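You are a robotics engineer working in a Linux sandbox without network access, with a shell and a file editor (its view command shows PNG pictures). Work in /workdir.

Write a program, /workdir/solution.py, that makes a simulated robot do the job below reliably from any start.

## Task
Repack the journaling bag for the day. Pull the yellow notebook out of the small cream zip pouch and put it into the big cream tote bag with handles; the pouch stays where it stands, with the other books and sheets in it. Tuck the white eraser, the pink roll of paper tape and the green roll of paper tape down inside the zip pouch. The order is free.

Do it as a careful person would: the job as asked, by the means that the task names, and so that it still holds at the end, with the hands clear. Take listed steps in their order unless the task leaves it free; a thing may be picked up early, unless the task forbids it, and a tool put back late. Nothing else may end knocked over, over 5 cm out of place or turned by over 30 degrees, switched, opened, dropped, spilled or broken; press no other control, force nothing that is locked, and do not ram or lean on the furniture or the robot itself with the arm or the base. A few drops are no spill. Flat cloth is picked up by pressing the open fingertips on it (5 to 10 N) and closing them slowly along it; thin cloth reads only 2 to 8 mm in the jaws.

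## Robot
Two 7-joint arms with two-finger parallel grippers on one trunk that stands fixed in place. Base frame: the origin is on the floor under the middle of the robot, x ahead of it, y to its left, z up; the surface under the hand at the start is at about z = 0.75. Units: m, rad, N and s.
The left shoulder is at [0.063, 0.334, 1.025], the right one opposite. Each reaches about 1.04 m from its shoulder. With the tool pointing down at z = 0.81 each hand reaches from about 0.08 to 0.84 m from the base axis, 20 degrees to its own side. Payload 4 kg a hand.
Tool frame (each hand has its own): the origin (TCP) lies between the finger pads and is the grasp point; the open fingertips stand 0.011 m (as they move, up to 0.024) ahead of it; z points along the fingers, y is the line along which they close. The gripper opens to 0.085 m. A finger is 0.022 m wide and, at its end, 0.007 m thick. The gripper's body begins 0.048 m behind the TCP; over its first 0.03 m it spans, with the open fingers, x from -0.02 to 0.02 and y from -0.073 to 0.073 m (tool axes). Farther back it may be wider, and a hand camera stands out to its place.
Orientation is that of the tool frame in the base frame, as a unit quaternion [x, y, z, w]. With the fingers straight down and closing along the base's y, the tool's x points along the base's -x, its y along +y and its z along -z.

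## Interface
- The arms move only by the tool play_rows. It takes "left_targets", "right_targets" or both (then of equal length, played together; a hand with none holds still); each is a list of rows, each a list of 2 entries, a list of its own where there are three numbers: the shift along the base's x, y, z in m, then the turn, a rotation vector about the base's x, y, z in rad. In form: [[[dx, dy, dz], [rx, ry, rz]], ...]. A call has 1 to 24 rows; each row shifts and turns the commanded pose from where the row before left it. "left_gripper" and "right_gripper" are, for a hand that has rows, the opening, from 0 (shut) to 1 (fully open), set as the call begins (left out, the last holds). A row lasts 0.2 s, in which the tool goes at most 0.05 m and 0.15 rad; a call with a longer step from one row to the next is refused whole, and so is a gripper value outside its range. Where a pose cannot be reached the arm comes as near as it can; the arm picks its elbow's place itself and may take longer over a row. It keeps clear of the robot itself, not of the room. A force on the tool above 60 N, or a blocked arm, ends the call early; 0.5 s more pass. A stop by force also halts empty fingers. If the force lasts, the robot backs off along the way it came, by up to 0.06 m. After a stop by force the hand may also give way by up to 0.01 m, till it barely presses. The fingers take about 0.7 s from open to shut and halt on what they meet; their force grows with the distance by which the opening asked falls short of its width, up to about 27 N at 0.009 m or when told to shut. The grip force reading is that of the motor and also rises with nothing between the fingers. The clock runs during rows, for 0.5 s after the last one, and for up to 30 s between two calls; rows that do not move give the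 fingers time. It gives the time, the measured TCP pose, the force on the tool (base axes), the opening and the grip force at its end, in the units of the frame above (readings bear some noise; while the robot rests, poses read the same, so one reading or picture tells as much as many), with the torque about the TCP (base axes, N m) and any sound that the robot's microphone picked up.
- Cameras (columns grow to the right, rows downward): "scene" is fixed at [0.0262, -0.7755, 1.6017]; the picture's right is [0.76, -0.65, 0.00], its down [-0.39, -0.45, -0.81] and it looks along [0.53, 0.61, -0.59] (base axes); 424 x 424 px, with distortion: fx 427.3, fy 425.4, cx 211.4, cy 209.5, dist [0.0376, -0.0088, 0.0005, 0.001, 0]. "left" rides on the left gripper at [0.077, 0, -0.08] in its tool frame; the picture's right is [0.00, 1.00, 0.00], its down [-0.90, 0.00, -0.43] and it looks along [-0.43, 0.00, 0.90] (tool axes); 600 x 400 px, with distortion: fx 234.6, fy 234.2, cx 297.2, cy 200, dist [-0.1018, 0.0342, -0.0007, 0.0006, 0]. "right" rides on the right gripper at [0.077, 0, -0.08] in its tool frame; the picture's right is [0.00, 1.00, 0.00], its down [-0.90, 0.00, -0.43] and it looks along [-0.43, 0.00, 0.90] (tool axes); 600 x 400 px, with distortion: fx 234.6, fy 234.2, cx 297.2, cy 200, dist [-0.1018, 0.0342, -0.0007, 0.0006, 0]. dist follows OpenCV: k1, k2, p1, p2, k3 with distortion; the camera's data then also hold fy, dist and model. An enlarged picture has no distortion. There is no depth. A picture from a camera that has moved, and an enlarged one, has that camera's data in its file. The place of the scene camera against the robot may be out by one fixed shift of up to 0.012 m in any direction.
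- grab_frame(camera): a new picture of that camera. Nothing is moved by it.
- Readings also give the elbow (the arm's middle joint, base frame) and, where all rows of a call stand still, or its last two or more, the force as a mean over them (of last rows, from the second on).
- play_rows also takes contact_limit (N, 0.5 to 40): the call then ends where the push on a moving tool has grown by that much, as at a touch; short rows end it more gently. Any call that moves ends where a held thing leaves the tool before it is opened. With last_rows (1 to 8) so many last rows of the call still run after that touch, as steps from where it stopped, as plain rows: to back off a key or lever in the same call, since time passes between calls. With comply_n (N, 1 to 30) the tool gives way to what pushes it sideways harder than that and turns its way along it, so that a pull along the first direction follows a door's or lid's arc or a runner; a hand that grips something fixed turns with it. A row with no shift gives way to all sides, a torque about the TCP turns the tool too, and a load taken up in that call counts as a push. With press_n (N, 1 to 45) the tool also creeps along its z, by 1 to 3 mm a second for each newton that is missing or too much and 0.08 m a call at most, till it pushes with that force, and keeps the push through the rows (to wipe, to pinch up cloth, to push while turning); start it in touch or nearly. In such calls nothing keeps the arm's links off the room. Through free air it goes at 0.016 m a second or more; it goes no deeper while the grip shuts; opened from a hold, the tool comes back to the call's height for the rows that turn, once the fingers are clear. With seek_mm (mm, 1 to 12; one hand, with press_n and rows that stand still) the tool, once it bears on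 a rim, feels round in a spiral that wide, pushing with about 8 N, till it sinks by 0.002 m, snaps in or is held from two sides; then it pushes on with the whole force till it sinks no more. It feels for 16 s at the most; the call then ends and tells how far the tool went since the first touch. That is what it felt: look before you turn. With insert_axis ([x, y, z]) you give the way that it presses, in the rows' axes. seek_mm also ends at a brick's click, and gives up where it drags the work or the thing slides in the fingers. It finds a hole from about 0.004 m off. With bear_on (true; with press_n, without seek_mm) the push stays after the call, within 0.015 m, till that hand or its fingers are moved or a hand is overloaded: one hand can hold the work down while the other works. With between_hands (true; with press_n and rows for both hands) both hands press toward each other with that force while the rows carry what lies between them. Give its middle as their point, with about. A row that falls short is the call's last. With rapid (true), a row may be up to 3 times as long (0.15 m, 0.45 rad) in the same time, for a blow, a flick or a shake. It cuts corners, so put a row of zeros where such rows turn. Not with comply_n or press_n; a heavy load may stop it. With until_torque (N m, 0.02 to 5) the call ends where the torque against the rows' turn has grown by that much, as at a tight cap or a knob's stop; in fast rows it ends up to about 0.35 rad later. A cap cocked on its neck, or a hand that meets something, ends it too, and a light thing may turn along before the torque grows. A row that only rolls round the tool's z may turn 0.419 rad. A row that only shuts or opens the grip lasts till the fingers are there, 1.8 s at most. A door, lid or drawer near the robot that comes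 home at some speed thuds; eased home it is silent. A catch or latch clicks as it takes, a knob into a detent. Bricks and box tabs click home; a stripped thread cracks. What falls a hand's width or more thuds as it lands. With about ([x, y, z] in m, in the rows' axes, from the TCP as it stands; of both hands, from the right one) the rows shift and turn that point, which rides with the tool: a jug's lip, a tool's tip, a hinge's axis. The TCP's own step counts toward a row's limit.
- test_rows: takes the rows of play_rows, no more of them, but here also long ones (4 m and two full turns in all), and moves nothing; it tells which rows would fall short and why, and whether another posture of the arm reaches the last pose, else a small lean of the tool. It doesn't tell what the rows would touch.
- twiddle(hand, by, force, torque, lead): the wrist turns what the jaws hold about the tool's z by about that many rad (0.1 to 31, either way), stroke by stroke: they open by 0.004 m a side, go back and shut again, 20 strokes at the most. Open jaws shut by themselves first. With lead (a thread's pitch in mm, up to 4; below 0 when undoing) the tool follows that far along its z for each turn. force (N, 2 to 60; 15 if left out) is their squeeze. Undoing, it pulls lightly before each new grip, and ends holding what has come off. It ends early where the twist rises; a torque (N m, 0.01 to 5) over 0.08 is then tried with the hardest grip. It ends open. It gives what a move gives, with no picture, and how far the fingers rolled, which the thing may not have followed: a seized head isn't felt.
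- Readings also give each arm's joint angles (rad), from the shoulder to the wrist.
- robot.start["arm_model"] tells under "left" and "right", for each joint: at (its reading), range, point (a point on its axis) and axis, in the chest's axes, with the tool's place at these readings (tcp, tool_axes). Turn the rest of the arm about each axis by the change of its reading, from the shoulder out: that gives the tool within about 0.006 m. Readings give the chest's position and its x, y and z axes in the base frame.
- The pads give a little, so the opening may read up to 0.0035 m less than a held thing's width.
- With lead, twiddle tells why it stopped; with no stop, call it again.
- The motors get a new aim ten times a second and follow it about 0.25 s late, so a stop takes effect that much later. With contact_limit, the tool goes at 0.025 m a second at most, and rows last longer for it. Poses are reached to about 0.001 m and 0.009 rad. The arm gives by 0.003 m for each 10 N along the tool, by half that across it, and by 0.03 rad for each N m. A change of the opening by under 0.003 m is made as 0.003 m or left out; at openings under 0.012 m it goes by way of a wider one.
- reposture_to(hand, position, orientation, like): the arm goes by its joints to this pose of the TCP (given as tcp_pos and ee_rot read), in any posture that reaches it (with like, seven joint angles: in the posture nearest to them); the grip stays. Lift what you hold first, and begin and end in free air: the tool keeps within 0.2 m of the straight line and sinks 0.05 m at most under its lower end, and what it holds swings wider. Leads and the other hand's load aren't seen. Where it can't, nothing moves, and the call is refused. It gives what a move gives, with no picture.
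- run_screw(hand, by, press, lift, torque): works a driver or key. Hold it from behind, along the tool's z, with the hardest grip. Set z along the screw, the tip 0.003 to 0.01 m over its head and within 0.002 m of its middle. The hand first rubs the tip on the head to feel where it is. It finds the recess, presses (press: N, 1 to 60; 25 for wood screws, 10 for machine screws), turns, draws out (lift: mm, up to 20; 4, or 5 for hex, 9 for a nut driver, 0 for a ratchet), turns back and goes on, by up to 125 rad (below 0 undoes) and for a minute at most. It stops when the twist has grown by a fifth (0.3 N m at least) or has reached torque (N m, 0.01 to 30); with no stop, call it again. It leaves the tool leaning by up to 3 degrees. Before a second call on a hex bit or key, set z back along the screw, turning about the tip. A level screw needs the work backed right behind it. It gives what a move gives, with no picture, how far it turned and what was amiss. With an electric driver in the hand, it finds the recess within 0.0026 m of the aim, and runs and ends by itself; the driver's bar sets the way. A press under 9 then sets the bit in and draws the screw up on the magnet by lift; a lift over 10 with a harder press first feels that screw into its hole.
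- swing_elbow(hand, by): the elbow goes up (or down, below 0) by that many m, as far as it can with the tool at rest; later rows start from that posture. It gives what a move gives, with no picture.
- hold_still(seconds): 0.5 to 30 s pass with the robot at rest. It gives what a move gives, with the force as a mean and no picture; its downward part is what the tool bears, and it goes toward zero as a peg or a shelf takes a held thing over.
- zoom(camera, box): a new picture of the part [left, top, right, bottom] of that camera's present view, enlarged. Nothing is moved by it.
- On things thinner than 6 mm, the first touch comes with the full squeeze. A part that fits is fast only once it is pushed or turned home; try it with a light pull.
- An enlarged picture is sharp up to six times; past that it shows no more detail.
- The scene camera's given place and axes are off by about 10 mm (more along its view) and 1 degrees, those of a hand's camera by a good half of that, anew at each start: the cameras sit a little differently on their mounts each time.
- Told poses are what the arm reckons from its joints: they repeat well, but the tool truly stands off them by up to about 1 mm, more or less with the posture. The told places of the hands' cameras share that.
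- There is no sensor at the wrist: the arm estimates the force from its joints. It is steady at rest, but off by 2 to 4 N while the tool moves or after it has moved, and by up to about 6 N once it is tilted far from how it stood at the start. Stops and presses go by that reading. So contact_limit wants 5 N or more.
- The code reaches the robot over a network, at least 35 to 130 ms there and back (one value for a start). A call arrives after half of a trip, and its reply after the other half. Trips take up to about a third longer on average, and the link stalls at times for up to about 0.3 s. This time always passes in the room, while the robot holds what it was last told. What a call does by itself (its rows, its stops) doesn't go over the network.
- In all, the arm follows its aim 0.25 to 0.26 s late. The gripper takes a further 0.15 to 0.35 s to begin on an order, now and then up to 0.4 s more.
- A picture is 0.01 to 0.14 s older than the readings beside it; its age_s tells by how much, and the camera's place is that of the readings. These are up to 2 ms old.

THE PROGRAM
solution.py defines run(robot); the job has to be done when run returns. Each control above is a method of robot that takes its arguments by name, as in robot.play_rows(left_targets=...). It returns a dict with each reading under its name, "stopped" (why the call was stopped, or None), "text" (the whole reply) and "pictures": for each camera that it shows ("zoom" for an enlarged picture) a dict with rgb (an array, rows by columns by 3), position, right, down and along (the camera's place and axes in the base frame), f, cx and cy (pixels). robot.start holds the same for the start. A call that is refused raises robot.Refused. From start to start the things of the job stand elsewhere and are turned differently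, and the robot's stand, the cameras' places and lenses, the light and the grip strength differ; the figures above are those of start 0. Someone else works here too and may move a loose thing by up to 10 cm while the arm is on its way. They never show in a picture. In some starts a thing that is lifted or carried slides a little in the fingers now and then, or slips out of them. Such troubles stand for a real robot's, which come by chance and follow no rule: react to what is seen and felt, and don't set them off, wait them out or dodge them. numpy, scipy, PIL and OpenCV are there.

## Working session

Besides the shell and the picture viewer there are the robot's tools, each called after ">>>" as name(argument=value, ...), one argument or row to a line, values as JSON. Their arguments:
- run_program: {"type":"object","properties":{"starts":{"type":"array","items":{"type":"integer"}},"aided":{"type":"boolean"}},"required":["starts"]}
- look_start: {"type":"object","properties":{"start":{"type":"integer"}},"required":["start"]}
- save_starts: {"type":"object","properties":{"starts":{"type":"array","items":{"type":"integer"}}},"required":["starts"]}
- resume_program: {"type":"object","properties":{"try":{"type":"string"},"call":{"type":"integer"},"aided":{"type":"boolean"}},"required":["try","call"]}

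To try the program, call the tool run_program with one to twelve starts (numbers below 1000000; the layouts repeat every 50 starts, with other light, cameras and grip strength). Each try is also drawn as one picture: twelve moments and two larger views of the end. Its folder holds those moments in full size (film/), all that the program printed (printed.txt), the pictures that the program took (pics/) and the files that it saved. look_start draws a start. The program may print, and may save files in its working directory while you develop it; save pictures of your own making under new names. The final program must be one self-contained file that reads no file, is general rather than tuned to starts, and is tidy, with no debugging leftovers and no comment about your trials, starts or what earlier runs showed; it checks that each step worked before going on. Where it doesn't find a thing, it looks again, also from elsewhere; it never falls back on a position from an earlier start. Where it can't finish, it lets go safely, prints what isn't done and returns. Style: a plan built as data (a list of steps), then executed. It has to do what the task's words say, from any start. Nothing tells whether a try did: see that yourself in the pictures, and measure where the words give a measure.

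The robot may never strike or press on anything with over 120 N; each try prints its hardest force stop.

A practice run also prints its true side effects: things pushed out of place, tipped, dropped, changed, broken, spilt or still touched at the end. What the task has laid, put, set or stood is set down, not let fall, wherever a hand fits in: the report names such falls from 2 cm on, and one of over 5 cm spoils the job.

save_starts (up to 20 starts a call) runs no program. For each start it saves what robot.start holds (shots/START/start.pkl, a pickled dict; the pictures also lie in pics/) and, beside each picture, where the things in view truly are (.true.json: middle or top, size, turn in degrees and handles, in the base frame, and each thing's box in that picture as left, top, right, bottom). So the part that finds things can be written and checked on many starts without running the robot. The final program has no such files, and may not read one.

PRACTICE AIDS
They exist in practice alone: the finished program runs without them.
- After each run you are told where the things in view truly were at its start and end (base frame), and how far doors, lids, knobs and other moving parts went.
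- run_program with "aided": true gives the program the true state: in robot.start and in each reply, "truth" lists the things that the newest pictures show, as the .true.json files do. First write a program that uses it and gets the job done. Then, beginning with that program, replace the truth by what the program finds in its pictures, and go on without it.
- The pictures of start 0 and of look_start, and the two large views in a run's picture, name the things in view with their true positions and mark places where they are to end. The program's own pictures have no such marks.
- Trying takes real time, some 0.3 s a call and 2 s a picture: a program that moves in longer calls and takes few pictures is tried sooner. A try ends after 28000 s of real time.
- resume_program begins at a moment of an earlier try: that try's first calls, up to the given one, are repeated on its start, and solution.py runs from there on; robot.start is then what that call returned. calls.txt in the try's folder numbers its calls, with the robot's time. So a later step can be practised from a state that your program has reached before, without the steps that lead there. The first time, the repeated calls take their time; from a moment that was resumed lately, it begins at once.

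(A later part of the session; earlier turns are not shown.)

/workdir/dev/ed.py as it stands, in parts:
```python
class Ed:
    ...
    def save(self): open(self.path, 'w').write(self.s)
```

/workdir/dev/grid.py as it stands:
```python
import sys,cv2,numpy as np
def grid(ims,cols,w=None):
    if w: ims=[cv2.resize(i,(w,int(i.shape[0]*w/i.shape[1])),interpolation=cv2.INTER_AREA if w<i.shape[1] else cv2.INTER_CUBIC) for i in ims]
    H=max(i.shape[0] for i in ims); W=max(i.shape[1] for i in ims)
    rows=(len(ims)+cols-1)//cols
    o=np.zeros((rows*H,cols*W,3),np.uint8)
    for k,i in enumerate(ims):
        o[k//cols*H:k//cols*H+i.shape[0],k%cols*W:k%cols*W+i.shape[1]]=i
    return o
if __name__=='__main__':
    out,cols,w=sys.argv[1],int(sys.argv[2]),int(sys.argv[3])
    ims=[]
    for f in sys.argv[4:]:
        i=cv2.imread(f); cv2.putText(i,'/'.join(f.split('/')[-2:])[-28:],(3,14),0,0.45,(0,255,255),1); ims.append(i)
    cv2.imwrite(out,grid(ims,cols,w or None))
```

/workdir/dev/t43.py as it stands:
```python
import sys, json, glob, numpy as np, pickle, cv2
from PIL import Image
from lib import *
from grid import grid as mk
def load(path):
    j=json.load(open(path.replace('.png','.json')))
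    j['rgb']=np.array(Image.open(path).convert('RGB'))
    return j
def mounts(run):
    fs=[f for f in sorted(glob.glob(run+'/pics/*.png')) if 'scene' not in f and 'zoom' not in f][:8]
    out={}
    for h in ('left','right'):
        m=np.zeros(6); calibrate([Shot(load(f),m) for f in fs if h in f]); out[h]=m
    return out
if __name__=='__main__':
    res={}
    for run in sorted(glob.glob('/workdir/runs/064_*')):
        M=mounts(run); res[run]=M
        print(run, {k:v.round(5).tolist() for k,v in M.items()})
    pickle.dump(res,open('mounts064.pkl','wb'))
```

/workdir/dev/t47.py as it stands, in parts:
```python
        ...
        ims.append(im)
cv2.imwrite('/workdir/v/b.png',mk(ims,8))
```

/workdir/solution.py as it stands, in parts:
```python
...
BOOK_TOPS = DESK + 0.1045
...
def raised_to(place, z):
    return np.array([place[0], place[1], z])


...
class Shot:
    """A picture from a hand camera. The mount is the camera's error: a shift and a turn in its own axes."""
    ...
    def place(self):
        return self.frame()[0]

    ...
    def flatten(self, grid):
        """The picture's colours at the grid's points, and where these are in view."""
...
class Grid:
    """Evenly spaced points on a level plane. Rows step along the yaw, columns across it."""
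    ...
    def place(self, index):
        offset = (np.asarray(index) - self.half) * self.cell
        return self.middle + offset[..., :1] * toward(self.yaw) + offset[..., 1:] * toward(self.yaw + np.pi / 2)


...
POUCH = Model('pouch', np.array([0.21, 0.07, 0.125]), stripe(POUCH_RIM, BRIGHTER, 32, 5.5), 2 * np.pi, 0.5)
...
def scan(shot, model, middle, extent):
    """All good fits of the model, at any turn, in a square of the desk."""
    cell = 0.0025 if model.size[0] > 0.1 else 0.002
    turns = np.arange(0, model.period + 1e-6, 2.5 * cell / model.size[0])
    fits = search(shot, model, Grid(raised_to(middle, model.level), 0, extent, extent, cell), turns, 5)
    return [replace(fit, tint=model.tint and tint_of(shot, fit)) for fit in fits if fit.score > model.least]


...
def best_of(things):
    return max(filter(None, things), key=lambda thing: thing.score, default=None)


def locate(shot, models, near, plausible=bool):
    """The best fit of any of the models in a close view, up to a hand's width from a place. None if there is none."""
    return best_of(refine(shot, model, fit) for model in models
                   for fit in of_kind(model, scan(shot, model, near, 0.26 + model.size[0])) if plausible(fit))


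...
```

View /workdir/v/pouch080.png

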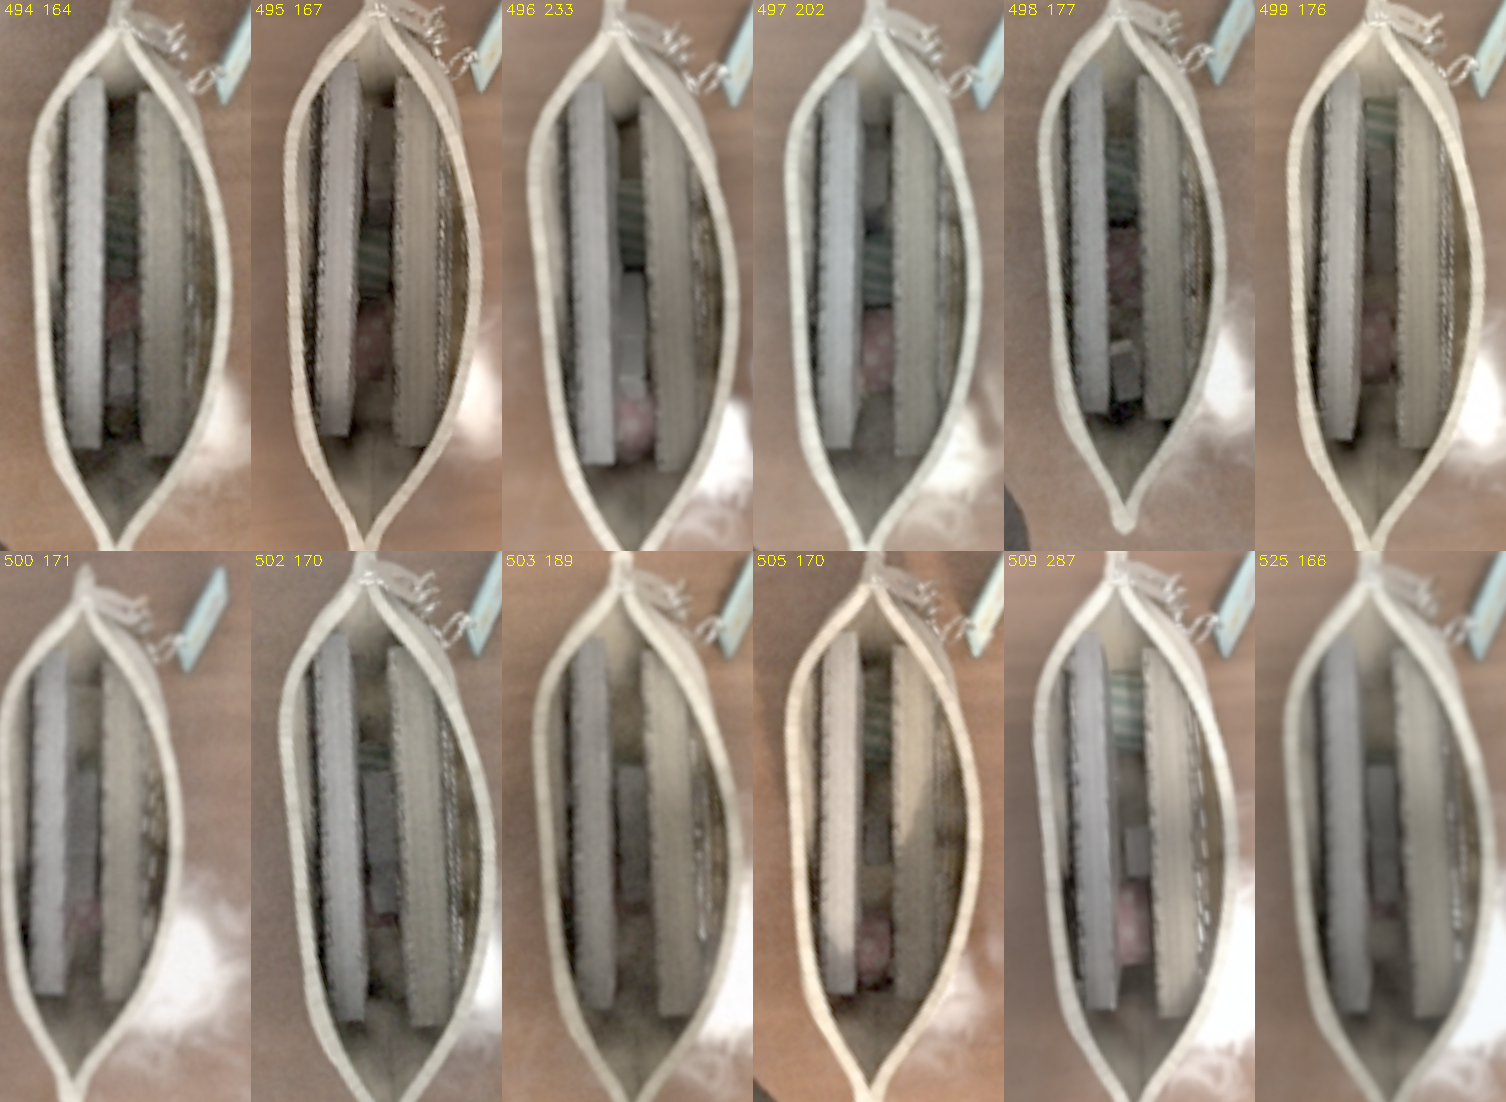

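View /workdir/v/end080.png

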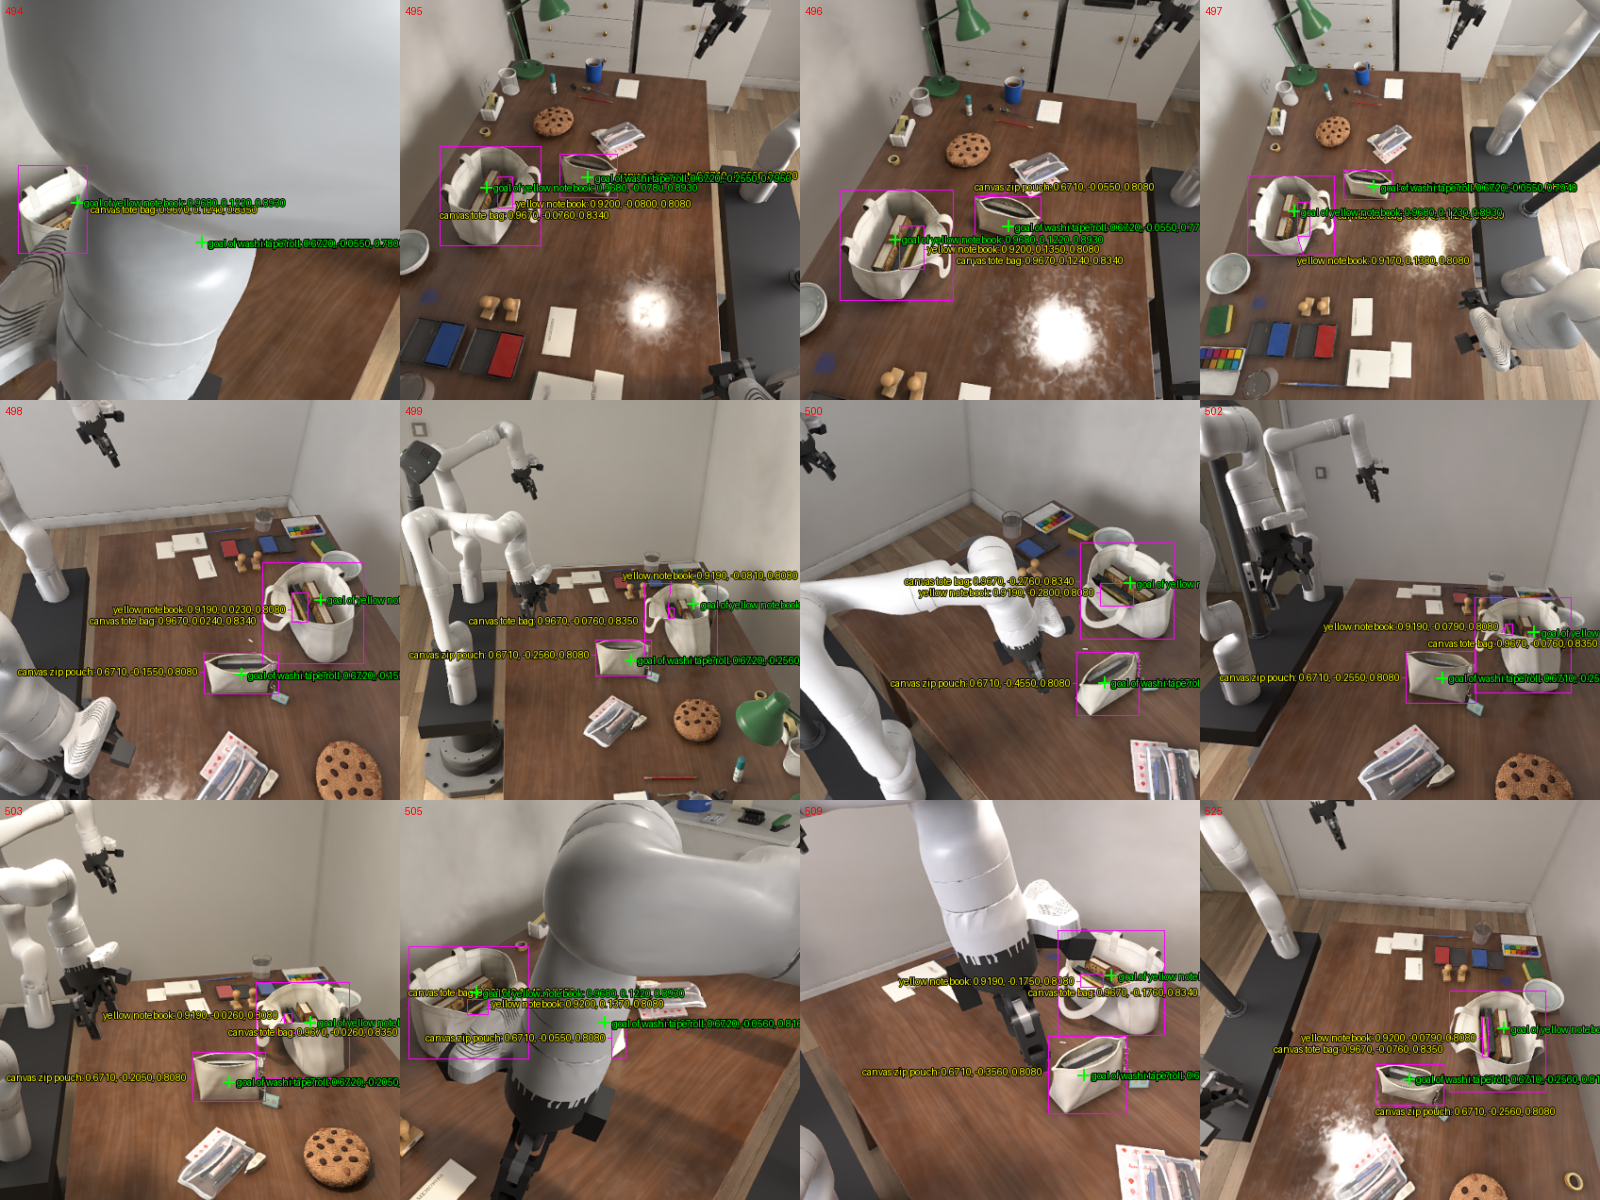

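```bash
cd /workdir/dev; cat > t51.py <<'EOF'
from t43 import *
ims=[]
for n in (500,503,525):
    run=f'/workdir/runs/080_start{n}'
    fs=[f for f in sorted(glob.glob(run+'/pics/*.png')) if 'scene' not in f and 'zoom' not in f]
    sh=[Shot(load(f),np.zeros(6)) for f in fs[:8]]
    pouch=best_of([fit for s in sh[1:8:2] for fit in scan(s,POUCH,s.place+[0.1,0,0],1.2)])
    got=0
    for f in fs[::-1]:
        s=Shot(load(f),np.zeros(6))
        if np.linalg.norm((s.place-pouch.top)[:2])<0.1 and s.place[2]>1.08:
            got+=1
            if got>2: break
            p=locate(s,[POUCH],pouch.top) or pouch
            g=Grid(raised_to(p.top,BOOK_TOPS),p.yaw,0.22,0.1,0.0004)
            im=s.flatten(g)[0][::-1,::-1,::-1]
            im=np.clip((im/255)**0.5*255,0,255).astype(np.uint8).copy()
            cv2.putText(im,run[-3:]+' '+f.split('/')[-1][:3],(3,14),0,0.5,(0,255,255),1)
            ims.append(im)
cv2.imwrite('/workdir/v/b.png',mk(ims,6))
EOF
python t51.py; cd ..; cmp solution.py dev/lib_v11.py && cmp solution.py runs/080_start525/solution.py && echo "solution.py is the tried file"; grep -n "open(\|pickle\|truth\|print(\|start [0-9]\|trial\|debug" solution.py; grep -n "^ *#" solution.py; python - <<'EOF'
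from PIL import Image
import glob
fs=[f for f in sorted(glob.glob('/workdir/runs/080_start509/pics/*.png')) if 'scene' not in f][8:28]
o=Image.new('RGB',(1500,800))
for i,f in enumerate(fs): o.paste(Image.open(f).resize((300,200)),(300*(i%5),200*(i//5)))
o.save('/workdir/v/a.png')
EOF
```

```text
solution.py is the tried file
1433:            print(f'{step.aim}: {trouble}')
1446:            print(f'NOT DONE: {step.aim}')
27:# Spheres that cover a hand: x, y, z in the tool frame, and radius.
41:# ---------------------------------------------------------------- geometry
146:# ---------------------------------------------------------------- arms
299:# ---------------------------------------------------------------- cameras
418:# ---------------------------------------------------------------- finding things
425:# Tape colours, as the logarithms of red over green and of green over blue.
486:# Both covers are matched one by one here, so that the notebook in its gap, which looks narrower, does not fit.
493:# The tote is found by the red planner with a strap that stands in it.
626:# ---------------------------------------------------------------- grasps
630:# The notebook is turned askew so that it can stand on its neighbours, and then gripped again further down.
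632:# The notebook's way into the tote: its lower edge across the gap, that edge's height over the desk, and its least lean.
634:# A fallen notebook is slid to a spot beside the robot's stand, where a hand can get under the desk's edge.
763:# ---------------------------------------------------------------- the job
782:    # Moving about
819:    # Holding
838:    # Looking
938:    # The notebook
982:        # The fingertips reach further as they close, so they are nearly shut before they are set on the neighbours.
1074:    # A notebook that has fallen on the desk is too wide for the fingers, and is taken by its faces over the desk's edge.
1137:            # The notebook turns with the fingertips only while it is also drawn along.
1165:    # The small things
1366:    # When a step fails
1394:# ---------------------------------------------------------------- the plan
```

View /workdir/v/b.png

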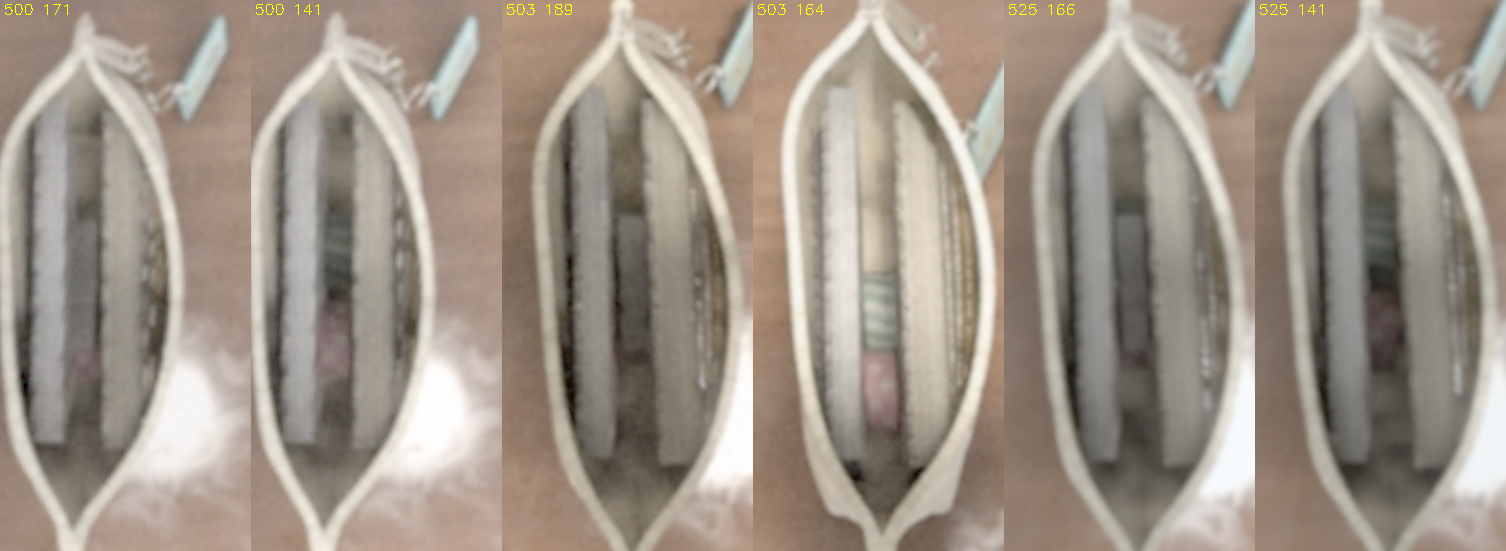

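View /workdir/v/a.png

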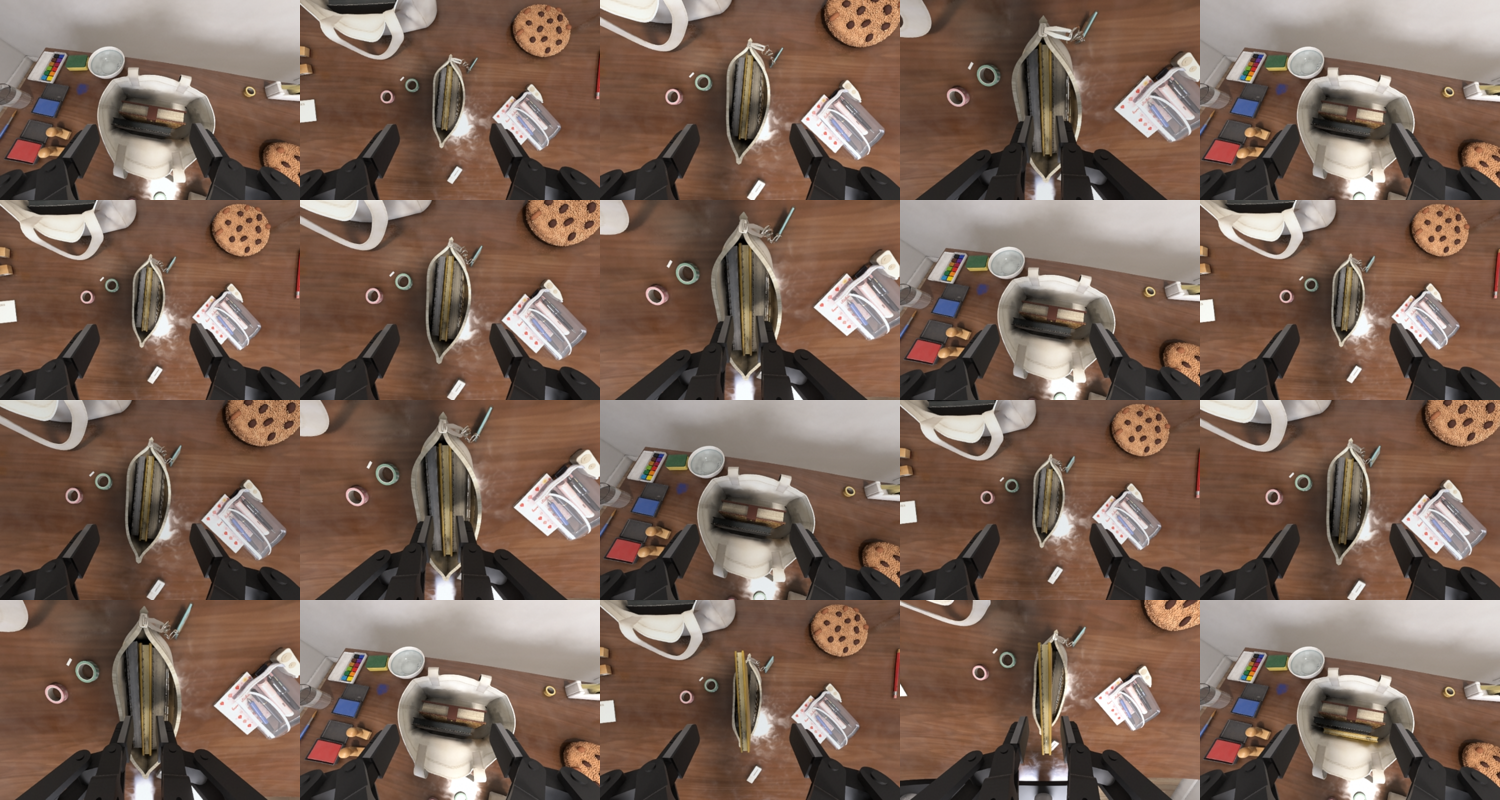

